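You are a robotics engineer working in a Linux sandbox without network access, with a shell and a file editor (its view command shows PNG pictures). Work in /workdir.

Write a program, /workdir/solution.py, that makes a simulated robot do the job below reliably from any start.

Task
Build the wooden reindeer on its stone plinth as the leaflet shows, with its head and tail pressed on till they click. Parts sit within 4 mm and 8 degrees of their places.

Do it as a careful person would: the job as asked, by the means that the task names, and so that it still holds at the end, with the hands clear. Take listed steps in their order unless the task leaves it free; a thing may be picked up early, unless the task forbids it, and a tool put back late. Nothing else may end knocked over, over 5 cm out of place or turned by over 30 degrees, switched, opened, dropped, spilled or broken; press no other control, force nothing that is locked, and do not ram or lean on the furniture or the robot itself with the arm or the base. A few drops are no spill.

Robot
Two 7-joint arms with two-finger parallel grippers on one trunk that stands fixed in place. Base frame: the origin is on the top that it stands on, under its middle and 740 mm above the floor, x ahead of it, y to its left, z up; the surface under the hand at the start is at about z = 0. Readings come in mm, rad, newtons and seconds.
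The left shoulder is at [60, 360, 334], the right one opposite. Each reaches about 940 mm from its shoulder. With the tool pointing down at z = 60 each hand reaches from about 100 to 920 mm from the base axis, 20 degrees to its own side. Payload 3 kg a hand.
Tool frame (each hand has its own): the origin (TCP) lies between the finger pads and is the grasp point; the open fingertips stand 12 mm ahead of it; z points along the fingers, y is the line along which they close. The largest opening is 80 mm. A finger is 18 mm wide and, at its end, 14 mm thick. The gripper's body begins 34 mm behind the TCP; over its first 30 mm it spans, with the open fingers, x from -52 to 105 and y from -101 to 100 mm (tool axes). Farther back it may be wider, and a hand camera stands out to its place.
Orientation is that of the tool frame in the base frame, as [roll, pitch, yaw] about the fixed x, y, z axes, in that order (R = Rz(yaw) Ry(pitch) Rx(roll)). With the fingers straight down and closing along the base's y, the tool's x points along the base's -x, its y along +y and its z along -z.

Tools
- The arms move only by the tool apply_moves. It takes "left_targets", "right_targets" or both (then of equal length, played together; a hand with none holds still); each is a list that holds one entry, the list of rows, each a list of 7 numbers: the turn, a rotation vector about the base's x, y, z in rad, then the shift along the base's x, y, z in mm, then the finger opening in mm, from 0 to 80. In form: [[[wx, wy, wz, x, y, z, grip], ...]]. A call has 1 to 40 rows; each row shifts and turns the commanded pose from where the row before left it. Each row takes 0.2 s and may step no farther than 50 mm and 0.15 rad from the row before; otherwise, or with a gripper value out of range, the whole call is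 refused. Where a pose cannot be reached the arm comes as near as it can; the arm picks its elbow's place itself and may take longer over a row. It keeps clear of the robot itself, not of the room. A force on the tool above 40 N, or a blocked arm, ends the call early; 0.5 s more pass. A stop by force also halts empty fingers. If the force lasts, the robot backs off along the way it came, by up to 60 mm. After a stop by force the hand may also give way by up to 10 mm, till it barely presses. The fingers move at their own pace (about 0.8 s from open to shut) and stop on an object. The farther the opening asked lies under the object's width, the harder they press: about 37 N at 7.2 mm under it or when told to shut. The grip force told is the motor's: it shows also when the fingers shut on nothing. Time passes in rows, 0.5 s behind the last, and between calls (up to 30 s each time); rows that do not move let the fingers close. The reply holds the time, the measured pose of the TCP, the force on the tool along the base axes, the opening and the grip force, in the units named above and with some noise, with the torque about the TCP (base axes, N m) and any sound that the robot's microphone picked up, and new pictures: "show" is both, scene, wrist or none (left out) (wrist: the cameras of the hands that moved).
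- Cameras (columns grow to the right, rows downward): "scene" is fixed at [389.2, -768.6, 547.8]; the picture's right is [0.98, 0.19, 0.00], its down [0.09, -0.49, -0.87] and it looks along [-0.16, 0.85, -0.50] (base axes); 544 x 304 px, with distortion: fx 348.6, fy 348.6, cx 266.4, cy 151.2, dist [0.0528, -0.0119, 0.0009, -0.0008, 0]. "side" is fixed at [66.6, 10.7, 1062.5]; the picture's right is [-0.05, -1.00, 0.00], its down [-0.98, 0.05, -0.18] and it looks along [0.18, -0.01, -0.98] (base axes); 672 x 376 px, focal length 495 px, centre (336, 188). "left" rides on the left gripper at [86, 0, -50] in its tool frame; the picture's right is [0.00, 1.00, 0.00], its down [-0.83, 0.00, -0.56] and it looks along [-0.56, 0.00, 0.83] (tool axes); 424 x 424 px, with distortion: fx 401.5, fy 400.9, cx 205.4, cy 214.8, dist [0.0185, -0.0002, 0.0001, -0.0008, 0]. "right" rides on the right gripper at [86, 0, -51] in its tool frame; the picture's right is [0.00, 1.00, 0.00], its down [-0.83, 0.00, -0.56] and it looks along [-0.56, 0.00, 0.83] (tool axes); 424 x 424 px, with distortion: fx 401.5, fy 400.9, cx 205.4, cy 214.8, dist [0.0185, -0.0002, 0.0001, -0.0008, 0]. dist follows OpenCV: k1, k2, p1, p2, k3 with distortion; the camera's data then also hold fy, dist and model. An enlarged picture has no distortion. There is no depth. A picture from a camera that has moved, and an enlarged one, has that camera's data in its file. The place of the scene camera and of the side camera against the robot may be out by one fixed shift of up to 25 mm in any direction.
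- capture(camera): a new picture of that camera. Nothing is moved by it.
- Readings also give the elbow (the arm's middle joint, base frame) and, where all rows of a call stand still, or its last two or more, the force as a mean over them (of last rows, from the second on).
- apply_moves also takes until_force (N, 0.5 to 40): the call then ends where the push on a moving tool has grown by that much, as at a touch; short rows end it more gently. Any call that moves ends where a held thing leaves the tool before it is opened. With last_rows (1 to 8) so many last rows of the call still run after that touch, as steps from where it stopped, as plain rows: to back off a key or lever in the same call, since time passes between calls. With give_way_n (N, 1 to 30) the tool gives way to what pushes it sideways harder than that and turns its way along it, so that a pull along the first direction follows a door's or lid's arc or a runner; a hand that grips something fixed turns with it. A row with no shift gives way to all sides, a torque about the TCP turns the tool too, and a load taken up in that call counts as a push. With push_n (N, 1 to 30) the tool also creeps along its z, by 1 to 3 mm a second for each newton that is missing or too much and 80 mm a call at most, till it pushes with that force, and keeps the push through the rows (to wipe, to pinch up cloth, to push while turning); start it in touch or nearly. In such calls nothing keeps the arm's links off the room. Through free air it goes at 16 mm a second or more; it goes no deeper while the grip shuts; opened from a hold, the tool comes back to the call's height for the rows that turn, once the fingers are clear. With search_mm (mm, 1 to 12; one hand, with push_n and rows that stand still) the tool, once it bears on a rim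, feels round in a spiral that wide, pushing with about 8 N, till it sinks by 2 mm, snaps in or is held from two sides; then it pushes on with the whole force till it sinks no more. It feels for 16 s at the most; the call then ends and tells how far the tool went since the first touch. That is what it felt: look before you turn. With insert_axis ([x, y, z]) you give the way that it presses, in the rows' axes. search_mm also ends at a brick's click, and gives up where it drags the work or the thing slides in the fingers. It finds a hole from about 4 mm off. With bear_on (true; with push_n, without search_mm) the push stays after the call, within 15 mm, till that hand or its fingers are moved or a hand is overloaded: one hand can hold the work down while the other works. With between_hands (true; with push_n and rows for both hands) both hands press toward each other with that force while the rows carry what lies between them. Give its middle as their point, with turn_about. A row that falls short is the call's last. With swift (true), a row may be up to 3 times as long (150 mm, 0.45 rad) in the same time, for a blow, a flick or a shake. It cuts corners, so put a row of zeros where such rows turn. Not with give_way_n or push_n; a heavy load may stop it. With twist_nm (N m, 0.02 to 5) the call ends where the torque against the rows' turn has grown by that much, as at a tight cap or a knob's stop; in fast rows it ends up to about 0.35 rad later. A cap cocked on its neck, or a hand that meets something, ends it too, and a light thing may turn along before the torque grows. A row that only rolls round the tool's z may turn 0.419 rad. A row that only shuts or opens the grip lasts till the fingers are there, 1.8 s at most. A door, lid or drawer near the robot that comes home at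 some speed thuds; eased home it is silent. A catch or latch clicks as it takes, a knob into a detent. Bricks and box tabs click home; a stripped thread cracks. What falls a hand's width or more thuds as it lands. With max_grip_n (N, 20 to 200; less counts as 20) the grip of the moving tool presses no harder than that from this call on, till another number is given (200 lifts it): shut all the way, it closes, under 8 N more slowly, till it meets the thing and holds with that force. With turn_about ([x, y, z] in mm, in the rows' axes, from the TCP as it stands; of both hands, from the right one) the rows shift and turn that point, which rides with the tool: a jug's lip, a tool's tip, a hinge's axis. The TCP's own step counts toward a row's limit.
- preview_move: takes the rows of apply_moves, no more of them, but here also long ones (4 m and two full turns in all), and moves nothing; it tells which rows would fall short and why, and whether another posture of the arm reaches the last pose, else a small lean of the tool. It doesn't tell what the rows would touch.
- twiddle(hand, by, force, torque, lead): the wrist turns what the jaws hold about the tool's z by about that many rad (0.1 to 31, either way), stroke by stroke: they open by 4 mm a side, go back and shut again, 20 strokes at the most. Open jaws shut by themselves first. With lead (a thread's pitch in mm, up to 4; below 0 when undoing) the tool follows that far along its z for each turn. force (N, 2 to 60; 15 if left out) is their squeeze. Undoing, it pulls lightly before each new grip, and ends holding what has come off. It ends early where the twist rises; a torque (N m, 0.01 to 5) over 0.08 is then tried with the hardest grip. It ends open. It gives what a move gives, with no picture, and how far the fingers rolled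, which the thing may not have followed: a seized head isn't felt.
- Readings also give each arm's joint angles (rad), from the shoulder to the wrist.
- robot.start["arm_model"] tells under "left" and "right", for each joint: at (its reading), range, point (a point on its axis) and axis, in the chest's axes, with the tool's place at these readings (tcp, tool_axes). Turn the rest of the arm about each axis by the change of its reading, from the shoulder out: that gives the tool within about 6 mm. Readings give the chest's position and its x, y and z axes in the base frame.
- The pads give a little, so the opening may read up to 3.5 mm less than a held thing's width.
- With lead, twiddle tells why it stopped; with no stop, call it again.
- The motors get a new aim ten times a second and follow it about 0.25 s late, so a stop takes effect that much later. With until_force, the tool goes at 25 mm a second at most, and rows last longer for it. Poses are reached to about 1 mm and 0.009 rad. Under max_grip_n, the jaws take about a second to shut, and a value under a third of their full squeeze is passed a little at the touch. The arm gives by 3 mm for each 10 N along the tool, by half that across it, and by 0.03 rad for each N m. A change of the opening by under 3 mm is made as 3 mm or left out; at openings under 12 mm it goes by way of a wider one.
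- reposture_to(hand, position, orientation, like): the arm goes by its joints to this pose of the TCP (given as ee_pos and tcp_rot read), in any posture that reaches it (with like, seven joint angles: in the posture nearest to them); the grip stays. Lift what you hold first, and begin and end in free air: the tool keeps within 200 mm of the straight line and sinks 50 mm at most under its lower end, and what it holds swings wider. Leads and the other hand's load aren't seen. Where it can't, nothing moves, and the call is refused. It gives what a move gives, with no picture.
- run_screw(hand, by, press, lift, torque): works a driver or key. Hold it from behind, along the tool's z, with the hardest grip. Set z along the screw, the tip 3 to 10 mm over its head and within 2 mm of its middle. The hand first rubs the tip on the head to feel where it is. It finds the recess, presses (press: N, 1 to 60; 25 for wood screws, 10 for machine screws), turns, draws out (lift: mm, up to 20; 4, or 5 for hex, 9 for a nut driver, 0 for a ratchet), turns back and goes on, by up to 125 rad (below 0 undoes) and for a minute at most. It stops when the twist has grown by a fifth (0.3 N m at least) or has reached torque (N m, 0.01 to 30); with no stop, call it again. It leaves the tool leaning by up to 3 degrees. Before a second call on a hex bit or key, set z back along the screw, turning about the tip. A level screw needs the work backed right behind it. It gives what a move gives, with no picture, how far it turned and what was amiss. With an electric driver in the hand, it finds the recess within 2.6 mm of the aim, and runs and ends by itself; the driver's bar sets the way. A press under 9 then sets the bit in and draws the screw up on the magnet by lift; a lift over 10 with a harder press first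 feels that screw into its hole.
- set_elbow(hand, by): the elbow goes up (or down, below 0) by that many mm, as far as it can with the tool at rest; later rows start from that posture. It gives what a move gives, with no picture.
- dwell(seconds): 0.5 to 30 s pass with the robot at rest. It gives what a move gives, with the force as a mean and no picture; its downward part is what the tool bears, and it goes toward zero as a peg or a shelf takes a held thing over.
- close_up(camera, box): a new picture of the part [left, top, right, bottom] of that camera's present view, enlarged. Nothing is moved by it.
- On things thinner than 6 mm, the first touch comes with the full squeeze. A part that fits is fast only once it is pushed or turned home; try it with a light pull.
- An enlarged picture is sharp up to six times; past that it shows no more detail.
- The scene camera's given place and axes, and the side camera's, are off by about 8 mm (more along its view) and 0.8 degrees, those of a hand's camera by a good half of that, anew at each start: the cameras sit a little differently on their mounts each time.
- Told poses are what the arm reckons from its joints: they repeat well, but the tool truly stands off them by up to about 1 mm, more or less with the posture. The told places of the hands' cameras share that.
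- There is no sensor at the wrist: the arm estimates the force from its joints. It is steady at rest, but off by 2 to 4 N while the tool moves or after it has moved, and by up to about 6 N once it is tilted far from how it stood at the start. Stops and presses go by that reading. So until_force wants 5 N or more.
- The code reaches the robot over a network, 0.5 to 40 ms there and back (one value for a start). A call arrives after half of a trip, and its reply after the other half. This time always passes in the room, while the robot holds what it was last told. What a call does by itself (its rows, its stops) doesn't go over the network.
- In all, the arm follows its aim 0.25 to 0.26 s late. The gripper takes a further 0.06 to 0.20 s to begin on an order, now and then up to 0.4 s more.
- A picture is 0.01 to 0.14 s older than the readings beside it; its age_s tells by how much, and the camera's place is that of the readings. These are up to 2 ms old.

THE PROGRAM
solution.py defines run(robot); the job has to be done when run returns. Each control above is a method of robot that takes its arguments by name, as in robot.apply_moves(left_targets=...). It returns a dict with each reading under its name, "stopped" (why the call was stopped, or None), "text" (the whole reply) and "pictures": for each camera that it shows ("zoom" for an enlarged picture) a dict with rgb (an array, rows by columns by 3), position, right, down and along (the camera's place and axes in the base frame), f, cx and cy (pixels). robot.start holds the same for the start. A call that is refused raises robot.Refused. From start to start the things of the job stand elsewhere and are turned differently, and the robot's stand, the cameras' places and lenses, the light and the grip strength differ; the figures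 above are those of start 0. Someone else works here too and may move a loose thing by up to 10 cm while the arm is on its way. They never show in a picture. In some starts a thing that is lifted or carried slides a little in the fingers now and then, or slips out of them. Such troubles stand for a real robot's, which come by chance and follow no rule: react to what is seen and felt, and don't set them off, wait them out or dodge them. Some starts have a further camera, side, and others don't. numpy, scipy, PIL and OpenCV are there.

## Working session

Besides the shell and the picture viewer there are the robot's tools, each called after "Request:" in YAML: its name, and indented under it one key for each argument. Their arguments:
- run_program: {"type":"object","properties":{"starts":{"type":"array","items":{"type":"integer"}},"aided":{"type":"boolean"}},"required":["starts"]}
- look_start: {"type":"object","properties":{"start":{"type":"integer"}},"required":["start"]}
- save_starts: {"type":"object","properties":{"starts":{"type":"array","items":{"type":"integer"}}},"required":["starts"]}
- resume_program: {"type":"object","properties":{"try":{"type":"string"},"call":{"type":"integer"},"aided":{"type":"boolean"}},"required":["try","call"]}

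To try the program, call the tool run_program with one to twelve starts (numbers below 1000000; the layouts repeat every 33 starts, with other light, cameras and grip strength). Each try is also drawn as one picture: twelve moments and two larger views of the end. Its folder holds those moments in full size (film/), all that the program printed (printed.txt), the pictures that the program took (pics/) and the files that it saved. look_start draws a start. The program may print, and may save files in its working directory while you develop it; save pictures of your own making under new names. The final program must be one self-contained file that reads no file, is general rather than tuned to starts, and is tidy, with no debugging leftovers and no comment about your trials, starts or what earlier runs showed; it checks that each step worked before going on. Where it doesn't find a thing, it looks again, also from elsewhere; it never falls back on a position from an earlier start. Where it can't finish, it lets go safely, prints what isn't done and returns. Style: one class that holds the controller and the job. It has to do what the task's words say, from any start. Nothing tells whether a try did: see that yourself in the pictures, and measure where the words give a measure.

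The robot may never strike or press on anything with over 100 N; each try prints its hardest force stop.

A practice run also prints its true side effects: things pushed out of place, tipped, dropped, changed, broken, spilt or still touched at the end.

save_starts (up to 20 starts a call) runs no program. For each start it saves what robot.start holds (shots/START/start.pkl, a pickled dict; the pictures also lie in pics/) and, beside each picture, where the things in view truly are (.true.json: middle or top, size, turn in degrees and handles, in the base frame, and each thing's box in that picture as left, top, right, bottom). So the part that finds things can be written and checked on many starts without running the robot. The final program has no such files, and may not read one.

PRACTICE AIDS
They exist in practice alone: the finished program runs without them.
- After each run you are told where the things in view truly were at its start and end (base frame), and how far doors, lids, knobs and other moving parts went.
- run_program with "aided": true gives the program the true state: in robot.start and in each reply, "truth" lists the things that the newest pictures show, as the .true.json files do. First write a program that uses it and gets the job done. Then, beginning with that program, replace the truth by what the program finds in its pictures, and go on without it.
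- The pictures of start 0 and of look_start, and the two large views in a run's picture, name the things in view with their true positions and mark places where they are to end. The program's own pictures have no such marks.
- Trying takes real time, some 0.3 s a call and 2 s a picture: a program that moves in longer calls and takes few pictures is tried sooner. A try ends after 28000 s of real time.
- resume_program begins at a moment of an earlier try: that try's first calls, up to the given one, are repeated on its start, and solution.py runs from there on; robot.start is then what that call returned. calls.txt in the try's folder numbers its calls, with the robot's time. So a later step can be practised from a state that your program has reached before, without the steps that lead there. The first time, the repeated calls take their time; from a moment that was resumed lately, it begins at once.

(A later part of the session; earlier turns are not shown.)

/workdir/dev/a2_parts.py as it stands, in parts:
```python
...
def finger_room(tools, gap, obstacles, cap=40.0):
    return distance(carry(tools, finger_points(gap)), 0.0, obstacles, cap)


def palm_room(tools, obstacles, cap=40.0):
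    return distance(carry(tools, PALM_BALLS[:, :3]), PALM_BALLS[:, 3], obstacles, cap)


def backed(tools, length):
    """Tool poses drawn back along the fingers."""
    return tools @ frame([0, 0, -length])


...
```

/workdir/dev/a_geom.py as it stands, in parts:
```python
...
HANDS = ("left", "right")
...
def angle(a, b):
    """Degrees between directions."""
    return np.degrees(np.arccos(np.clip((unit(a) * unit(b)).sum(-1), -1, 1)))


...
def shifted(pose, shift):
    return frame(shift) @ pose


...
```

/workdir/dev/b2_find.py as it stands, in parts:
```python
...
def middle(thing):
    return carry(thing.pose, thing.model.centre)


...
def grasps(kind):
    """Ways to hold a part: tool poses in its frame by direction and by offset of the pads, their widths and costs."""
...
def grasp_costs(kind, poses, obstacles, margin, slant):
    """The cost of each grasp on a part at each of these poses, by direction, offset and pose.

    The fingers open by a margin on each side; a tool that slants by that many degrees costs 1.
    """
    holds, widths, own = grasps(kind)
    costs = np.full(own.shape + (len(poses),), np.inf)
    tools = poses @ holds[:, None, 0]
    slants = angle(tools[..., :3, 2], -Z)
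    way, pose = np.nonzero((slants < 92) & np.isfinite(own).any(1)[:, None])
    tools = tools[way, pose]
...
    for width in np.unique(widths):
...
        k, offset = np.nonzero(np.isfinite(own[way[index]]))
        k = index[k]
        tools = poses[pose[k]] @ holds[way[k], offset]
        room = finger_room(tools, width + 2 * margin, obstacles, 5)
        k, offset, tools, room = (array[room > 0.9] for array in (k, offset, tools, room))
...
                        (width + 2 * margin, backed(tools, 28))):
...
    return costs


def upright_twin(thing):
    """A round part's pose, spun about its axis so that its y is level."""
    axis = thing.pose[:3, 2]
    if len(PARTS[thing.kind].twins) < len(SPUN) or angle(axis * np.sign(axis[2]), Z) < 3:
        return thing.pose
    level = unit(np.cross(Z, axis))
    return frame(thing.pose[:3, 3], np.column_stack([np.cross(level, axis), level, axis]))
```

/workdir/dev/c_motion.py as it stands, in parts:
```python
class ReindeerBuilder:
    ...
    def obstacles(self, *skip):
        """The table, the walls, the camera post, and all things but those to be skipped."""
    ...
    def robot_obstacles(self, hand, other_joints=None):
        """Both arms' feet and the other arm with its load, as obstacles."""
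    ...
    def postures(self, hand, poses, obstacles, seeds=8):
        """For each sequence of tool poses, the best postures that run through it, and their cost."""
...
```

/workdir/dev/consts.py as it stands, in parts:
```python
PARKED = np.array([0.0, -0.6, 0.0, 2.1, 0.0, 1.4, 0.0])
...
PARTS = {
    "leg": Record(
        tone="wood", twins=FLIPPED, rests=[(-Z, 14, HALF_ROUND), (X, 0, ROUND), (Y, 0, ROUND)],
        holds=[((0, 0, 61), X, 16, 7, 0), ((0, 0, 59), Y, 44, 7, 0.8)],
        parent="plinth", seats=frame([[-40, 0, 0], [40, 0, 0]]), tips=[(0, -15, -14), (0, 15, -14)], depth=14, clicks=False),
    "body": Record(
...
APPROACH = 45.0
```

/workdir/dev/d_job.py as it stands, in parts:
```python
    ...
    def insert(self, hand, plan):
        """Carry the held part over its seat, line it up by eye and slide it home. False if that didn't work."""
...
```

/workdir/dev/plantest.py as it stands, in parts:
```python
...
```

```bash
                cv2.circle(im, tuple(np.round(u * 16).astype(int)), 5, (255, 255, 0), -1, cv2.LINE_AA, 4)
        ims.append(im)
    if ims: cv2.imwrite(_DIR + '/' + name + '.jpg', np.hstack(ims))
def _wrap(name, after):
    f = getattr(ReindeerBuilder, name, None)
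    if f is None: return
    def g(self, *a, **k):
        t0 = _time.process_time(); n0 = len(self._views)
        r = f(self, *a, **k)
        text = after(self, r, self._views[n0:], *a, **k)
        if text is not None: _p('%d %s:' % (len(self.robot.log) - 1, name), text, '(%.0fs)' % (_time.process_time() - t0) if _time.process_time() - t0 > 3 else '')
        return r
    setattr(ReindeerBuilder, name, g)
ReindeerBuilder._views = []
_wrap('snap', lambda s, r, v, *a, **k: s._views.append(r))
_wrap('calibrate', lambda s, r, v, p: '%s %s agree %s mounts %s' % (r, _pose(p.pose), np.array([agreement([w], p) for w in v]), [twist_between(np.eye(4), m) * [57.3, 57.3, 57.3, 1, 1, 1] for m in s.mounts.values()]))
_loose = lambda s, r, v, *a, **k: '%s\n' % (_pose(s.built[0].pose)) + '\n'.join('      %s %s tilt %.0f sc %.2f' % (t.kind, middle(t).round(), angle(t.pose[:3, 2], Z), getattr(t, 'score', 0)) for t in s.loose)
_wrap('survey', _loose); _wrap('search', _loose)
def _insp(s, r, v, hand, t):
    _draw(v[-2:], [t], 'd%03d_inspect_%s' % (len(s.robot.log) - 1, t.kind))
    return '%s %s %s mid %s %s agree %s' % (r, hand, t.kind, middle(t).round(1), _pose(t.pose), np.array([agreement([w], t) for w in v]))
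_wrap('inspect', _insp)
_wrap('plan', lambda s, r, v, t, *a, **k: 'None' if r is None else '%s cost %.1f w %s hold %s slant %.0f %.0f goal %s q %s %s' % (r.hand, r.cost, r.width, r.hold[:3, 3].round(1), angle((r.start @ r.hold)[:3, 2], -Z), angle((r.goal @ r.hold)[:3, 2], -Z), _pose(r.goal), r.pick_joints[1], r.place_joints[1]))
def _pick(s, r, v, t, plan):
    if not r: _draw(v, [t], 'd%03d_pick_%s' % (len(s.robot.log) - 1, t.kind))
    return '%s gap %s force %s shift %s agree %s' % (r, s.gap(plan.hand), s.force(plan.hand), twist_between(plan.start, t.pose, t.model.centre)[3:], np.array([agreement([w], t) for w in v]))
_wrap('pick', _pick)
def _meas(s, r, v, hand, views, slack):
    t = s.held(hand); _draw(views, [t] + s.built, 'd%03d_measure_%s' % (len(s.robot.log) - 1, t.kind))
    plan = s._plan; g = s.goal_of(t, plan); tip = carry(inverse(plan.twin), np.mean(PARTS[t.kind].tips, 0))
    d = twist_between(plan.hold, inverse(s.load[hand].grip)) * [57.3, 57.3, 57.3, 1, 1, 1]
    return '%s agree %s base %s inhand %s off %s' % (r, np.array([agreement([w], t, s.built) for w in views]), np.array([agreement(views, b, [t] + [o for o in s.built if o is not b]) for b in s.built]), d.round(1), (twist_between(g, t.pose, tip) * [57.3, 57.3, 57.3, 1, 1, 1]).round(1))
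_wrap('measure', _meas)
def _off(s, hand):
    t = s.held(hand); plan = s._plan; tip = carry(inverse(plan.twin), np.mean(PARTS[t.kind].tips, 0))
    return (twist_between(s.goal_of(t, plan), t.pose, tip) * [57.3, 57.3, 57.3, 1, 1, 1]).round(1)
_wrap('align', lambda s, r, v, hand, plan, h: 'h %s off %s' % (h, _off(s, hand)) if h < 2 else None)
_wrap('lower', lambda s, r, v, hand, *a: '%s %s F %s gap %s off %s' % (r, np.round(a, 1), s.force(hand), s.gap(hand), _off(s, hand) if s.load[hand] else ''))
_wrap('watch', lambda s, r, v, hand, plan, e: None if r else 'FAILED')
_wrap('look', lambda s, r, v, *a, **k: None if r else 'FAILED')
_wrap('travel', lambda s, r, v, hand, q, *a: None if r else 'FAILED %s %s' % (hand, q))
_wrap('park', lambda s, r, v, hand: None if r else 'FAILED ' + hand)
_wrap('check_plinth', lambda s, r, v, view: '%s %s' % (r, _pose(s.built[0].pose)))
_ins = ReindeerBuilder.insert
def _insert(self, hand, plan):
    self._plan = plan; return _ins(self, hand, plan)
ReindeerBuilder.insert = _insert
def _fp(s, r, v, kind):
    if not r: return '%s FALSE' % kind
    t = s.built[-1]; _draw(v[-2:], s.built, 'd%03d_placed_%s' % (len(s.robot.log) - 1, kind))
    par = next(b for b in s.built if b.kind == PARTS[kind].parent)
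    return 'DONE %s mid %s rel %s t=%.0f\n' % (kind, middle(t).round(1), _pose(inverse(par.pose) @ t.pose), s.state['time_s'])
_wrap('fit_part', _fp)
def run(robot):
    robot = Logged(robot); t0 = _time.time()
    try:
        b = ReindeerBuilder(robot); b.build()
    except Exception:
        _p(_tb.format_exc()[-1500:]); print('ENDED BY', _tb.format_exc()[-200:])
    finally:
        _p('real %.0f cpu %.0f' % (_time.time() - t0, _time.process_time()))
        open(_DIR + '/trace.txt', 'w').write('\n'.join(_OUT))
        if _DIR == '.': _pickle.dump(robot.log, open('log.pkl', 'wb'))
E
cat > dev/mk.sh <<'E'
#!/bin/bash
cd /workdir/dev; cat a_geom.py a2_parts.py consts.py b_vis.py b2_find.py c_motion.py d_job.py dbg.py "$@" > ../solution.py
E
./dev/mk.sh; cat > dev/plantest.py <<'E'
import sys,time; sys.path.insert(0,'/workdir/dev')
from data import *
def world(n):
    st=pickle.load(open(f'/workdir/shots/{n}/start.pkl','rb'))
    b=ReindeerBuilder(Record(start=st)); b.robot.log=[]
    st=dict(st)
    for h in HANDS: st[h+'_joint angles']=PARKED
    b.state=st
    for t in truth(n).values():
        m=MODELS[t['kind']]; R=turn(Z,t['yaw'])@turn(Y,t['tilt']); c=np.array(t['centre'])
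        if t['kind']=='board': c[2]=9
        th=make_thing(t['kind'],frame(c-R@m.centre,R))
        if t['tilt']>20: th.pose[2,3]-=carry(th.pose,m.corners)[:,2].min()
        {'board':b.boards,'plinth':b.built}.get(t['kind'],b.loose).append(th)
    ls=[t for f in glob.glob(f'/workdir/shots/{n}/pics/*.true.json') for t in json.load(open(f))['things'] if 'leaflet' in t['name']][0]
    b.sheet=make_thing('sheet',frame([ls['centre'][0]-96,ls['centre'][1],0]))
    left=564 if ls['centre'][1]<260 else 610 if ls['centre'][1]<300 else 664 if ls['centre'][1]<400 else 762
    b.bounds=Record(far=660 if n==29 else 718,left=left,right=left-1200)
    return b
if __name__=='__main__':
  for n in map(int,sys.argv[1:]):
    b=world(n); s=''; t0=time.time()
    for kind in ORDER:
        thing=min((t for t in b.loose if t.kind==kind),key=lambda t:t.pose[2,2])
        goals=b.facing(b.seats(kind)) if kind=='body' else b.seats(kind)
        r=b.plan(thing,goals)
        s+=' %s:'%kind[:2]+('NONE' if r is None else '%s%.1f(%.0f,%.0f)'%(r.hand[0].upper(),r.cost,angle((r.start@r.hold)[:3,2],-Z),angle((r.goal@r.hold)[:3,2],-Z)))
        b.loose=[t for t in b.loose if t is not thing]; b.built.append(make_thing(kind,r.goal@inverse(r.twin) if r else goals[0]))
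    print(n,s,'%.0fs'%(time.time()-t0),flush=True)
E
export OMP_NUM_THREADS=1 OPENBLAS_NUM_THREADS=1; python3 dev/plantest.py 0 1 2 3 4 5 18 > /tmp/o0 2>&1 & python3 dev/plantest.py 29 24 12 19 25 31 13 > /tmp/o1 2>&1; wait; cat /tmp/o0 /tmp/o1
```

```text
0  le:R1.0(0,0) le:R1.6(15,15) bo:L0.5(15,15) co:L4.0(30,30) he:R5.3(30,30) an:L0.8(3,0) an:L0.8(3,0) ta:L4.9(33,60) 10s
1  le:R0.9(0,0) le:R1.1(0,0) bo:L0.6(15,15) co:NONE he:R5.7(30,30) an:L0.9(3,0) an:L0.7(3,0) ta:L1.3(0,0) 7s
2  le:NONE le:R0.8(0,0) bo:R0.7(0,0) co:L5.6(22,45) he:NONE an:L0.9(3,0) an:L0.9(3,0) ta:R4.6(33,60) 6s
3  le:R7.8(14,75) le:R0.7(0,0) bo:R0.6(0,0) co:L4.5(30,30) he:R7.0(30,30) an:L0.9(3,0) an:L0.9(3,0) ta:NONE 6s
4  le:NONE le:R1.0(15,15) bo:R1.4(15,15) co:NONE he:R6.1(30,30) an:R0.9(15,15) an:R1.1(15,15) ta:R1.7(30,30) 8s
5  le:NONE le:R1.6(15,15) bo:R1.5(15,15) co:L4.4(18,60) he:NONE an:L0.8(3,0) an:L0.6(3,0) ta:R4.7(33,60) 6s
18  le:NONE le:R0.9(0,0) bo:R0.7(0,0) co:NONE he:L3.2(30,30) an:L0.7(3,0) an:R0.6(15,15) ta:L1.6(0,0) 6s
29  le:NONE le:R1.2(15,15) bo:R0.8(0,0) co:L5.8(30,30) he:NONE an:L0.9(3,0) an:L0.8(3,0) ta:L1.3(0,0) 11s
24  le:R5.1(44,45) le:R1.7(15,15) bo:L0.5(15,15) co:L4.3(30,30) he:R6.2(45,45) an:L0.8(3,0) an:L0.6(3,0) ta:R5.2(33,60) 6s
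12  le:NONE le:R0.8(0,0) bo:R0.5(0,0) co:L4.5(30,30) he:NONE an:L1.1(3,0) an:L1.0(3,0) ta:R1.4(30,30) 8s
19  le:L3.2(45,45) le:L3.7(30,30) bo:L2.9(15,15) co:L4.9(30,30) he:L2.1(30,30) an:L0.6(3,0) an:L0.4(3,0) ta:L1.7(30,30) 7s
25  le:R0.8(0,0) le:R0.8(0,0) bo:L0.6(0,0) co:NONE he:NONE an:L1.1(3,0) an:R1.0(30,30) ta:L1.9(15,15) 7s
31  le:R8.3(29,60) le:R1.9(15,15) bo:R1.6(15,15) co:R7.6(32,75) he:NONE an:L0.7(3,0) an:L0.6(3,0) ta:L7.1(3,90) 5s
13  le:R1.9(15,15) le:R2.0(15,15) bo:L3.9(0,0) co:L7.7(30,60) he:R8.1(45,45) an:L0.9(3,0) an:L0.7(3,0) ta:L1.6(15,15) 8s
```

```bash
cd /workdir; python3 - <<'E'
p='/workdir/dev/b2_find.py'; s=open(p).read()
a=s.index('    way, pose = np.nonzero((slants < 92)'); b=s.index('def upright_twin')
s=s[:a]+'''    way, pose = np.nonzero((slants < 92) & np.isfinite(own).any(1)[:, None])
    tools = tools[way, pose]
    sweep = np.minimum.reduce([palm_room(t, obstacles, 20) for t in (backed(tools, APPROACH), shifted(tools, 70 * Z))])
    hopeful = (sweep > 3) & (palm_room(tools, obstacles, 0) > -8)
    for width in np.unique(widths):
        index = np.flatnonzero(hopeful & (widths[way] == width))
        k, offset = np.nonzero(np.isfinite(own[way[index]]))
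        k = index[k]
        tools = poses[pose[k]] @ holds[way[k], offset]
        room = finger_room(tools, width + 2 * margin, obstacles, 5)
        k, offset, tools, room = (array[room > 0.9] for array in (k, offset, tools, room))
        for gap, at in ((width, tools), (width, shifted(tools, 12 * Z)), (width + 2 * margin, backed(tools, 12)),
                        (width + 2 * margin, backed(tools, 28))):
            room = np.minimum(room, finger_room(at, gap, obstacles, 5))
        palm = np.minimum.reduce([sweep[k], palm_room(tools, obstacles, 20), palm_room(shifted(tools, 25 * Z), obstacles, 20)])
        cost = 0.5 * (1 - room / 5) ** 2 + 1.5 * (1 - palm / 20) ** 3 + (slants[way[k], pose[k]] / slant) ** 2
        costs[way[k], offset, pose[k]] = np.where((room > 0.9) & (palm > 2.5), cost, np.inf)
    return costs


'''+s[b:]
open(p,'w').write(s)
E
./dev/mk.sh; cat > /tmp/pt.py <<'E'
import sys; sys.path.insert(0,'/workdir/dev')
from plantest import *
def show(n,kind):
    b=world(n); thing=min((t for t in b.loose if t.kind==kind),key=lambda t:t.pose[2,2])
    holds,widths,own=grasps(kind); starts=upright_twin(thing)@PARTS[kind].twins
    obs=b.obstacles(thing); fixed=obs+b.robot_obstacles('left',PARKED)[-10:]
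    c=grasp_costs(kind,starts,fixed,6,60)+own[...,None]
    print(n,kind,middle(thing).round(),'axis',thing.pose[:3,2])
    way,pose=np.nonzero(np.isfinite(c).any(1)); tools=starts[pose]@holds[way,c[way,:,pose].argmin(1)]
    res={h:b.postures(h,np.stack([backed(tools,45),tools,shifted(tools,65*Z)],1),obs+b.robot_obstacles(h,PARKED),8)[1] for h in HANDS} if len(way) else {}
    for k in range(min(len(way),30)):
        if pose[k]==0: print('  way',way[k],'w',widths[way[k]],'appr(part)',holds[way[k],0,:3,2].round(2),'slant %.0f'%angle(tools[k,:3,2],-Z),'geo %.1f'%c[way[k],:,pose[k]].min(),'L %.1f R %.1f'%(res['left'][k],res['right'][k]))
show(2,'head'); show(2,'leg')
for k in PARTS: print(k,np.isfinite(grasps(k)[2]).any(1).sum(),len(grasps(k)[2]))
E
python3 /tmp/pt.py
```

```text
2 head [ 201. -317.   34.] axis [0. 0. 1.]
2 leg [133. 164.   8.] axis [ 0.59 -0.81  0.02]
  way 55 w 44 appr(part) [0.71 0.   0.71] slant 46 geo 3.1 L inf R inf
  way 57 w 44 appr(part) [0.87 0.   0.5 ] slant 31 geo 1.9 L inf R inf
  way 58 w 44 appr(part) [0.97 0.   0.26] slant 16 geo 1.8 L inf R inf
  way 59 w 44 appr(part) [0.97 0.   0.26] slant 16 geo 1.8 L inf R inf
  way 60 w 44 appr(part) [1. 0. 0.] slant 1 geo 3.8 L inf R 1.0
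  way 61 w 44 appr(part) [1. 0. 0.] slant 1 geo 3.8 L inf R 0.6
leg 74 96
body 70 144
collar 48 48
head 66 96
antler 76 96
tail 48 48
```

```bash
cd /workdir && ls -la dev && wc -l dev/*.py && cat dev/mk.sh && cat dev/a_geom.py dev/a2_parts.py dev/consts.py
```

```text
total 164
drwxr-xr-x 2 agent agent  4096 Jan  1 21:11 .
drwxr-xr-x 7 agent agent  4096 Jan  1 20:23 ..
-rw-r--r-- 1 agent agent 10133 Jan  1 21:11 a2_parts.py
-rw-r--r-- 1 agent agent  7540 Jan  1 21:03 a_geom.py
-rw-r--r-- 1 agent agent 16289 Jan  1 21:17 b2_find.py
-rw-r--r-- 1 agent agent  7740 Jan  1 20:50 b_vis.py
-rw-r--r-- 1 agent agent  7830 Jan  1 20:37 base.py
-rw-r--r-- 1 agent agent 16025 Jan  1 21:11 c_motion.py
-rw-r--r-- 1 agent agent   293 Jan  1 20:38 cal0.pkl
-rw-r--r-- 1 agent agent  2157 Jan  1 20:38 calib0.py
-rw-r--r-- 1 agent agent  1145 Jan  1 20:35 cam0.py
-rw-r--r-- 1 agent agent  3231 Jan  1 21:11 consts.py
-rw-r--r-- 1 agent agent 21504 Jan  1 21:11 d_job.py
-rw-r--r-- 1 agent agent  2288 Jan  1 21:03 data.py
-rw-r--r-- 1 agent agent  6253 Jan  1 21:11 dbg.py
-rw-r--r-- 1 agent agent  1590 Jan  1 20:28 kin0.py
-rwxr-xr-x 1 agent agent   135 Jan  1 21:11 mk.sh
-rw-r--r-- 1 agent agent   722 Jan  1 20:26 mont.py
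-rw-r--r-- 1 agent agent  2573 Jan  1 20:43 ortho.py
-rw-r--r-- 1 agent agent  1713 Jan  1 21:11 plantest.py
-rw-r--r-- 1 agent agent  4833 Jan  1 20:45 shapefit.py
-rw-r--r-- 1 agent agent  3209 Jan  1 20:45 shapes0.py
-rw-r--r-- 1 agent agent  1113 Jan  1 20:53 t1.py
   194 dev/a2_parts.py
   189 dev/a_geom.py
   323 dev/b2_find.py
   137 dev/b_vis.py
   124 dev/base.py
   265 dev/c_motion.py
    32 dev/calib0.py
    20 dev/cam0.py
    55 dev/consts.py
   388 dev/d_job.py
    40 dev/data.py
    95 dev/dbg.py
    35 dev/kin0.py
    12 dev/mont.py
    40 dev/ortho.py
    29 dev/plantest.py
    61 dev/shapefit.py
    38 dev/shapes0.py
    19 dev/t1.py
  2096 total
#!/bin/bash
cd /workdir/dev; cat a_geom.py a2_parts.py consts.py b_vis.py b2_find.py c_motion.py d_job.py dbg.py "$@" > ../solution.py
import copy
import functools
import itertools
from types import SimpleNamespace as Record

import cv2
import numpy as np
from scipy.spatial import ConvexHull
from scipy.spatial.transform import Rotation

X, Y, Z = np.eye(3)
HANDS = ("left", "right")
OTHER = {"left": "right", "right": "left"}


# ---------------------------------------------------------------- geometry

def unit(v):
    v = np.asarray(v, float)
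    return v / np.maximum(np.linalg.norm(v, axis=-1, keepdims=True), 1e-12)


def spin(vector):
    """Rotation matrices of rotation vectors."""
    return Rotation.from_rotvec(vector).as_matrix()


def spin_of(matrix):
    """Rotation vectors of rotation matrices."""
    return Rotation.from_matrix(matrix).as_rotvec()


def turn(axis, degrees):
    return spin(np.multiply.outer(np.radians(degrees), axis))


def swing(a, b):
    """The shortest rotation that takes direction a to direction b."""
    return Rotation.align_vectors([b], [a])[0].as_matrix()


def angle(a, b):
    """Degrees between directions."""
    return np.degrees(np.arccos(np.clip((unit(a) * unit(b)).sum(-1), -1, 1)))


def frame(position=(0, 0, 0), axes=np.eye(3)):
    """4 x 4 poses from positions and rotation matrices."""
    position, axes = np.asarray(position, float), np.asarray(axes, float)
    pose = np.zeros(np.broadcast_shapes(position.shape[:-1], axes.shape[:-2]) + (4, 4))
    pose[..., :3, :3], pose[..., :3, 3], pose[..., 3, 3] = axes, position, 1
    return pose


def inverse(pose):
    axes = np.swapaxes(pose[..., :3, :3], -1, -2)
    return frame(-(axes @ pose[..., :3, 3:])[..., 0], axes)


def carry(pose, points):
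    """Points of a frame, given in the frame that its pose is given in."""
    points = np.asarray(points, float)
    if points.ndim == 1:
        return pose[..., :3, :3] @ points + pose[..., :3, 3]
    return points @ np.swapaxes(pose[..., :3, :3], -1, -2) + pose[..., None, :3, 3]


def shifted(pose, shift):
    return frame(shift) @ pose


def nudged(pose, twist, pivot):
    """A pose turned by twist[:3] about a pivot and shifted by twist[3:]."""
    axes = spin(twist[:3])
    return frame(pivot + twist[3:] - axes @ pivot, axes) @ pose


def twist_between(a, b, point=(0, 0, 0)):
    """Turn from pose a to pose b, and the shift of a point that rides with them."""
    return np.r_[spin_of(b[:3, :3] @ a[:3, :3].T), carry(b, point) - carry(a, point)]


def box_distance(points, pose, half):
    """Signed distance of points from a box."""
    d = np.abs((points - pose[:3, 3]) @ pose[:3, :3]) - half
    return np.sqrt((np.maximum(d, 0) ** 2).sum(-1)) + np.minimum(d.max(-1), 0)


# ---------------------------------------------------------------- shapes

CORNERS = np.array(list(itertools.product((-1, 1), repeat=3)), float)


def solid(points, tone, pose=np.eye(4), paint=False):
    """A convex piece: its planes, its box, and samples along its edges."""
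    local = np.asarray(points, float)
    points = carry(pose, local)
    hull = ConvexHull(points)
    samples = []
    for face, (corners, neighbours) in enumerate(zip(hull.simplices, hull.neighbors)):
        for k, other in enumerate(neighbours):
            n1, n2 = hull.equations[face, :3], hull.equations[other, :3]
            if other > face and n1 @ n2 < 0.99999:
                a, b = points[np.delete(corners, k)]
                length = np.linalg.norm(b - a)
                count = int(np.ceil(length / (1.5 + length / 60)))
                samples += [np.r_[a + (b - a) * (i + 0.5) / count, (b - a) / length, n1, n2, length / count]
                            for i in range(count)]
    low, high = local.min(0), local.max(0)
    return Record(points=points[hull.vertices], tone=tone, paint=paint, edges=np.array(samples),
                  planes=np.unique(hull.equations.round(6), axis=0),
                  box=(pose @ frame((low + high) / 2), (high - low) / 2))


def block(size, centre, tone, radius=0.0, axes=np.eye(3)):
    """A box, with rounded edges if a radius is given."""
    steps = np.radians(np.linspace(0, 90, 4 if radius > 2 else 3))
    octant = np.array([[np.cos(a) * np.cos(b), np.sin(a) * np.cos(b), np.sin(b)] for a in steps for b in steps])
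    points = (CORNERS[:, None] * (np.array(size) / 2 - radius + radius * octant)).reshape(-1, 3)
    return solid(np.unique(points.round(6), axis=0), tone, frame(centre, axes))


def turned(profile, foot, tone, axes=np.eye(3), squash=1.0, paint=False):
    """A body of revolution about its z from (radius, height) pairs."""
    around = np.radians(np.arange(0, 360, 18))
    points = [[squash * r * np.cos(a), r * np.sin(a), z] for r, z in profile for a in around]
    return solid(points, tone, frame(foot, axes), paint)


def ball(radius, centre, tone):
    return block([2 * radius] * 3, centre, tone, radius)


def disc(radius, centre, tone, axes=np.eye(3)):
    """A round mark or hole on a face."""
    return turned([(radius, -0.05), (radius, 0.05)], centre, tone, axes, paint=True)


def square(side, centre):
    """A square hole in a level face."""
    return solid(CORNERS * [side / 2, side / 2, 0.05], "hole", frame(centre), paint=True)


def tine(a, b, width, thickness):
    """A flat branch between two points of the y-z plane."""
    a, b = np.r_[0, a], np.r_[0, b]
    return block([thickness, width, np.linalg.norm(b - a)], (a + b) / 2, "white", 1.0, swing(Z, b - a))


def shape(solids, boxes=None):
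    """The model of a thing, joined from convex pieces."""
    bulk = [s for s in solids if not s.paint]
    edges, tones = [], []
    for s in solids:
        keep = np.ones(len(s.edges), bool)
        for other in bulk:
            if other is not s:
                depth = (s.edges[:, :3] @ other.planes[:, :3].T + other.planes[:, 3]).max(1)
                keep &= depth > (0.2 if other.tone == s.tone else -0.2)
        edges.append(s.edges[keep])
        tones += [s.tone] * keep.sum()
    edges, points = np.vstack(edges), np.vstack([s.points for s in bulk])
    centre = (points.min(0) + points.max(0)) / 2
    skin = edges[np.unique((edges[:, :3] // 5), axis=0, return_index=True)[1], :3]
    return Record(solids=solids, skin=skin, corners=points[ConvexHull(points).vertices], centre=centre,
                  radius=np.linalg.norm(points - centre, axis=1).max(),
                  planes=np.vstack([s.planes for s in bulk]),
                  starts=np.cumsum([0] + [len(s.planes) for s in bulk[:-1]]),
                  boxes=boxes or [s.box for s in bulk],
                  points=edges[:, :3], tangents=edges[:, 3:6], faces=edges[:, 6:12].reshape(-1, 2, 3),
                  lengths=edges[:, 12], tones=np.array(tones))


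def hidden(points, eye, model, pose, margin):
    """Which points a thing, swollen by a margin, hides from an eye."""
    back = inverse(pose)
    points, eye = carry(back, points), carry(back, eye)
    rays = eye - points
    along = np.clip(((model.centre - points) * rays).sum(1) / (rays * rays).sum(1), 0, 1)
    near = np.linalg.norm(points + along[:, None] * rays - model.centre, axis=1) < model.radius + margin + 1
    result = np.zeros(len(points), bool)
    if near.any():
        slope = rays[near] @ model.planes[:, :3].T + 1e-9
        cut = (margin - points[near] @ model.planes[:, :3].T - model.planes[:, 3]) / slope
        enter = np.maximum.reduceat(np.where(slope < 0, cut, 0), model.starts, axis=1)
        leave = np.minimum.reduceat(np.where(slope > 0, cut, 1), model.starts, axis=1)
        result[near] = (np.maximum(enter, 0) < np.minimum(leave, 1)).any(1)
    return result


def plinth_shape():
    top = [[sx * x, sy * y] for sx in (-1, 1) for sy in (-1, 1) for x, y in ((100, 45), (85, 60))]
    return shape([solid([[*p, z] for p in top for z in (-22, 0)], "stone")]
                 + [disc(4.2, [x, y, 0], "hole") for x in (-40, 40) for y in (-15, 15)])


def leg_shape():
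    tenon = [[sx * a, sy * a, z] for sx in (-1, 1) for sy in (-1, 1) for a, z in ((5, 70), (5, 82.5), (3.5, 84))]
    solids = [block([16, 40, 18], [0, 0, 61], "wood", 2), solid(tenon, "pale")]
    for y in (-15, 15):
        solids += [turned([(6.8, 0), (5.5, 9)], [0, y, 0], "dark"),
                   turned([(5.5, 9), (7.1, 54)], [0, y, 0], "wood"),
                   turned([(2.7, -14), (3.7, -13), (3.7, 0)], [0, y, 0], "pale")]
    return shape(solids)


def body_shape():
    return shape([block([128, 42, 40], [0, 0, 20], "wood", 8),
                  turned([(10.5, 38), (9.5, 72)], [43, 0, 0], "wood"),
                  turned([(4, 72), (4, 82), (3, 83)], [43, 0, 0], "pale"),
                  disc(3.8, [-48, 0, 40], "hole"), square(11, [-40, 0, 0]), square(11, [40, 0, 0])]
                 + [disc(3, [x, y, 40.1], "white") for x, y in ((-34, -6), (-28, 8), (-16, -7), (-4, 7), (8, -6))])


def collar_shape():
    wall = ((17.3, -6), (17.3, 6), (12.3, 6), (11.1, 4.8), (11.1, -4.8), (12.3, -6))
    return shape([solid([[r * np.cos(a), r * np.sin(a), z] for a in np.radians([start, start + 18]) for r, z in wall], "red")
                  for start in range(0, 360, 18)], boxes=[(np.eye(4), np.array([17.0, 17.0, 6.0]))])


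def head_shape():
    solids = [block([36, 34, 32], [0, 0, 16], "wood", 3.4),
              turned([(13.3, 17), (9, 42.2), (5.8, 46)], [0, 0, 14.5], "wood", turn(Y, 90)),
              ball(5, [46, 0, 17.3], "dark"), disc(4.3, [0, 0, 0], "hole")]
    for side in (-1, 1):
        solids += [square(6.6, [-2, side * 8.5, 32]), disc(2.1, [9, side * 17.1, 22], "dark", turn(X, 90)),
                   turned([(1.9, 0), (5.1, 7), (0.8, 18.2)], [-13, side * 16, 24], "ear", turn(X, -side * 65), 0.4)]
    return shape(solids)


def antler_shape():
    return shape([block([6.2, 6.2, 13], [0, 0, -5.5], "white", 0.8), block([8, 9, 12], [0, 0, 6], "white", 1.2),
                  tine((-0.2, 10), (16.4, 34.3), 5.2, 6), tine((15.7, 31), (20.4, 65.2), 4.8, 6),
                  tine((15.4, 31.2), (39.6, 44), 4.6, 6), tine((17.5, 46.3), (4, 59.2), 4.8, 6)])


def tail_shape():
    return shape([turned([(6, 0), (8.5, 7), (8, 16), (2, 28)], [0, 0, 0], "white"),
                  turned([(2.5, -12), (3.5, -11), (3.5, 0)], [0, 0, 0], "pale")])


def board_shape():
    return shape([block([270, 280, 18], [0, 0, -9], "board")])


def sheet_shape():
    """The leaflet, which stands like a tent; the origin is the middle of its front foot."""
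    side = ((0, 0), (90, 265), (135, 265), (195, 0))
    return shape([solid([[x, y, z] for y in (-210, 210) for x, z in side], "paper")],
                 boxes=[(frame(axes=turn(Y, 19)) @ frame([60, 0, 140]), np.array([66, 216, 146])),
                        (frame([145, 0, 135]), np.array([55, 216, 135]))])


@functools.lru_cache(None)
def hand_shape(gap, camera):
    """The gripper in its tool frame, with or without its camera."""
    solids = [solid([[sx * x, sy * 102, z] for sx in (-1, 1) for sy in (-1, 1) for x, z in ((19, -34), (31, -112))], "hand"),
              block([24, 30, 32], [-41, 0, -66], "hand")]
    solids += [block([26, 26, 26], [93, 0, -67], "hand", 0, turn(Y, -34))] * camera
    pad = [(9, -6.5), (9, 9), (6, 12.3)]
    shank = [(9, 8, -6.5), (9, 15, -6.5), (10.5, 11, -34), (10.5, 26.5, -34), (10.5, 26.5, -22)]
    for side in (-1, 1):
        solids += [solid([[sx * x, side * (gap / 2 + y), z] for sx in (-1, 1) for x, z in pad for y in (0, 14.5)], "hand"),
                   solid([[sx * x, side * (gap / 2 + y), z] for sx in (-1, 1) for x, y, z in shank], "hand")]
    return shape(solids)


def finger_points(gap):
    """Points on both fingers in the tool frame."""
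    finger = [(x, y, z) for x in (-9, -3, 3, 9) for y in (0, 7, 14.5) for z in (-6, 1.5, 9) if y != 7 or abs(x) == 9]
    finger += [(x, y, 12.3) for x in (-6, 0, 6) for y in (0, 7, 14.5)]
    finger += [(x, y, z) for x in (-10.5, 0, 10.5) for y, z in ((11, -15), (21, -15), (11, -26), (26.5, -24))]
    return np.array([(x, side * (gap / 2 + y), z) for side in (-1, 1) for x, y, z in finger])


# ---------------------------------------------------------------- arms

REST_POSTURE = np.array([0, -0.1, 0, 2.3, 0, 0.8, -0.6])
# Balls (x, y, z, radius) that fill the gripper's body and the wrist, in the tool frame, and an arm's foot.
PALM_BALLS = np.array([(x, y, -39, 5) for x in (-14, 0, 14) for y in np.linspace(-96, 96, 17)]
                      + [(0, y, -53, 19.5) for y in np.linspace(-83, 83, 13)]
                      + [(0, y, -86, 31) for y in np.linspace(-72, 72, 7)]
                      + [(-41, 0, -66, 23), (93, 0, -67, 22), (70, 0, -82, 9), (50, 0, -90, 9)], float)
WRIST_BALLS = np.array([(0, 0, -250, 50), (0, 0, -207, 56), (0, 0, -165, 50), (0, 0, -130, 46), (0, 64, -134, 29)], float)
BULK_BALLS = np.array([(0, y, -70, 38) for y in (-68, -34, 0, 34, 68)]
                      + [(93, 0, -67, 23), (-41, 0, -66, 23), (0, 45, -8, 25), (0, -45, -8, 25), (0, 0, -8, 25)], float)
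FOOT_BALLS = np.array([(0, 0, 10, 88), (0, 0, 75, 76), (0, 0, 145, 66), (0, 0, 210, 66), (-80, 0, 45, 88)], float)


def arm_model(told, chest):
    """Joint axes and ranges of an arm, in the base frame."""
    axes = unit(np.array(told["axis"]) @ chest[:3, :3].T)
    u, _, v = np.linalg.svd(np.array(told["tool_axes"]).T)
    low, high = np.array(told["range"]).T
    return Record(at=np.array(told["at"]), low=low, high=high, points=carry(chest, told["point"]), axes=axes,
                  cross=np.cross(np.eye(3), axes[:, None]), tool=chest @ frame(told["tcp"], u @ v))


def forward(arm, joints):
    """Tool poses, joint points and joint axes of many postures."""
    count = len(joints)
    axes, shift = np.tile(np.eye(3), (count, 1, 1)), np.zeros((count, 3))
    points, directions = np.empty((2, count, 7, 3))
    sine, versine = np.sin(joints - arm.at), 1 - np.cos(joints - arm.at)
    for i, cross in enumerate(arm.cross):
        points[:, i], directions[:, i] = axes @ arm.points[i] + shift, axes @ arm.axes[i]
        axes = axes @ (np.eye(3) + sine[:, i, None, None] * cross + versine[:, i, None, None] * (cross @ cross))
        shift = points[:, i] - axes @ arm.points[i]
    return frame(shift, axes) @ arm.tool, points, directions


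def solve(arm, goals, joints, rounds=30, margin=0.12):
    """Postures near the given ones that reach the goal poses, and which of them do."""
    low, high = arm.low + margin, arm.high - margin
    joints, miss = np.clip(joints, low, high), np.full(len(joints), np.inf)
    live = np.arange(len(joints))
    for _ in range(rounds):
        tool, points, directions = forward(arm, joints[live])
        error = np.hstack([(goals[live, :3, 3] - tool[:, :3, 3]) / 300,
                           spin_of(goals[live, :3, :3] @ tool[:, :3, :3].transpose(0, 2, 1))])
        miss[live] = np.linalg.norm(error, axis=1)
        busy = miss[live] > 5e-4
        if not busy.any():
            break
        jacobian = np.concatenate([np.cross(directions, tool[:, None, :3, 3] - points) / 300, directions], 2)[busy]
        live, error = live[busy], error[busy]
        error *= np.minimum(1, 0.7 / miss[live])[:, None]
        for _ in range(2):
            step = (jacobian @ np.linalg.solve(jacobian.transpose(0, 2, 1) @ jacobian + 2e-3 * np.eye(6), error[..., None]))[..., 0]
            jacobian = jacobian * ~((joints[live] <= low) & (step < 0) | (joints[live] >= high) & (step > 0))[..., None]
        joints[live] = np.clip(joints[live] + step, low, high)
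    return joints, miss < 2e-3


def link_balls(arm, joints):
    """Tool poses, and the arm as balls from the shoulder to the fingers: centres and radii."""
    tool, points, axes = forward(arm, joints)
    shoulder, upper, elbow, wrist = (points[:, i] for i in (1, 2, 3, 4))
    forearm = axes[:, 4] * np.sign(((wrist - elbow) * axes[:, 4]).sum(1))[:, None]
    balls = [(shoulder + 68 * axes[:, 1], 64), (shoulder - 68 * axes[:, 1], 64), (shoulder, 66),
             (0.7 * shoulder + 0.3 * upper, 62), (0.35 * shoulder + 0.65 * upper, 62),
             (elbow + 52 * axes[:, 3], 60), (elbow - 52 * axes[:, 3], 60), (wrist - 310 * forearm, 62),
             (wrist - 230 * forearm, 60), (wrist - 120 * forearm + 45 * axes[:, 5], 55),
             (wrist - 120 * forearm - 45 * axes[:, 5], 55), (wrist + 68 * axes[:, 5], 56),
             (wrist - 68 * axes[:, 5], 56), (wrist, 58)]
    on_tool = np.vstack([WRIST_BALLS, BULK_BALLS])
    centres = np.concatenate([np.stack([c for c, _ in balls], 1), carry(tool, on_tool[:, :3])], 1)
    return tool, centres, np.r_[[r for _, r in balls], on_tool[:, 3]]


def distance(centres, radii, obstacles, cap=40.0):
    """For each set of balls, its least distance (up to cap) from obstacles: boxes swollen by a radius."""
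    result = np.full(len(centres), cap)
    middle = centres.mean(1)
    reach = (np.linalg.norm(centres - middle[:, None], axis=2) + radii).max(1)
    for pose, half, swell in obstacles:
        near = box_distance(middle, pose, half) - reach - swell < result
        if near.any():
            result[near] = np.minimum(result[near], (box_distance(centres[near], pose, half) - radii).min(1) - swell)
    return result


def slab(low, high):
    """An upright obstacle between two corners."""
    return frame(np.add(low, high) / 2), np.subtract(high, low) / 2, 0.0



def finger_room(tools, gap, obstacles, cap=40.0):
    return distance(carry(tools, finger_points(gap)), 0.0, obstacles, cap)


def palm_room(tools, obstacles, cap=40.0):
    return distance(carry(tools, PALM_BALLS[:, :3]), PALM_BALLS[:, 3], obstacles, cap)


def backed(tools, length):
    """Tool poses drawn back along the fingers."""
    return tools @ frame([0, 0, -length])


def boxes_of(thing, swell=0.0):
    return [(thing.pose @ pose, half, swell) for pose, half in thing.model.boxes]


PARKED = np.array([0.0, -0.6, 0.0, 2.1, 0.0, 1.4, 0.0])


# ---------------------------------------------------------------- the kit

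PLINTH_TOP, BOARD_TOP = 22.0, 18.0
ORDER = ("leg", "leg", "body", "collar", "head", "antler", "antler", "tail")
MODELS = {"plinth": plinth_shape(), "board": board_shape(), "sheet": sheet_shape(), "leg": leg_shape(), "body": body_shape(),
          "collar": collar_shape(), "head": head_shape(), "antler": antler_shape(), "tail": tail_shape()}
ROUND, HALF_ROUND = range(0, 360, 15), range(0, 180, 15)
SAME, FLIPPED, SPUN = (frame(axes=turn(Z, yaws)) for yaws in ([0], [0, 180], ROUND))

# tone: the material that gives it away.        twins: its symmetries.
# rests: (what points down, how deep it sticks in a board, yaws).
# holds: (point, closing axis, width, how far the pads may sit off the point, cost).
# parent, seats: where it belongs.              tips: its points that meet the parent first.
# depth: how far it slides home from there.     clicks: whether it has to be pressed till it clicks.
PARTS = {
    "leg": Record(
        tone="wood", twins=FLIPPED, rests=[(-Z, 14, HALF_ROUND), (X, 0, ROUND), (Y, 0, ROUND)],
        holds=[((0, 0, 61), X, 16, 7, 0), ((0, 0, 59), Y, 44, 7, 0.8)],
        parent="plinth", seats=frame([[-40, 0, 0], [40, 0, 0]]), tips=[(0, -15, -14), (0, 15, -14)], depth=14, clicks=False),
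    "body": Record(
        tone="wood", twins=SAME, rests=[(-Z, 0, ROUND), (Y, 0, ROUND), (-Y, 0, ROUND), ((-0.4, 0, 0.9), 0, ROUND)],
        holds=[((-3, 0, 23), Y, 42, 9, 0), ((-3, 0, 20), Z, 40, 9, 1), ((43, 0, 57), X, 20, 5, 3)],
        parent="plinth", seats=frame([0, 0, 70]) @ FLIPPED, tips=[(-40, 0, 0), (40, 0, 0)], depth=14, clicks=False),
    "collar": Record(
        tone="red", twins=np.vstack([SPUN, frame(axes=turn(X, 180)) @ SPUN]),
        rests=[(-Z, 0, [0]), ((0.4, 0, -0.9), 0, ROUND), ((1, 0, -1), 0, ROUND), (X, 0, HALF_ROUND)],
        holds=[((0, 0, 0), Y, 36, 7, 0)],
        parent="body", seats=frame([[43, 0, 46]]), tips=[(0, 0, -6)], depth=43, clicks=False),
    "head": Record(
        tone="wood", twins=SAME,
        rests=[(-Z, 0, ROUND), (Z, 0, ROUND), (-X, 0, ROUND), ((0, 0.9, -0.45), 0, ROUND), ((0, -0.9, -0.45), 0, ROUND)],
        holds=[((2, 0, 15), Y, 34, 7, 0), ((3, 0, 16), Z, 32, 7, 1)],
        parent="body", seats=frame([[43, 0, 72]]), tips=[(0, 0, 0)], depth=11, clicks=True),
    "antler": Record(
        tone="white", twins=SAME, rests=[(-Z, 12, ROUND), (X, 0, ROUND), (-X, 0, ROUND)],
        holds=[((0, 13, 47), X, 6, 5, 0), ((0, 8, 22), (0, 0.826, -0.564), 5.2, 9, 2)],
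        parent="head", seats=frame([[-2, 8.5, 32], [-2, -8.5, 32]]) @ FLIPPED, tips=[(0, 0, -12)], depth=12, clicks=False),
    "tail": Record(
        tone="white", twins=SPUN, rests=[(-Z, 12, [0]), (X, 0, ROUND)],
        holds=[((0, 0, 11.5), Y, 17, 6, 0)],
        parent="body", seats=frame([[-48, 0, 40]]), tips=[(0, 0, -12)], depth=12, clicks=True)}

# How far a fit may move a thing: three turns (rad) and three shifts (mm).
LOOSE = (0.15, 0.15, 0.3, 10, 10, 6)
LEVEL = (0.002, 0.002, 0.1, 15, 15, 0.3)
KNOWN = (0.01, 0.01, 0.02, 1.5, 1.5, 0.7)
HELD = (0.04, 0.15, 0.04, 4, 1.5, 4)

BLUSH = np.array([0.83, -0.55])
APPROACH = 45.0
```

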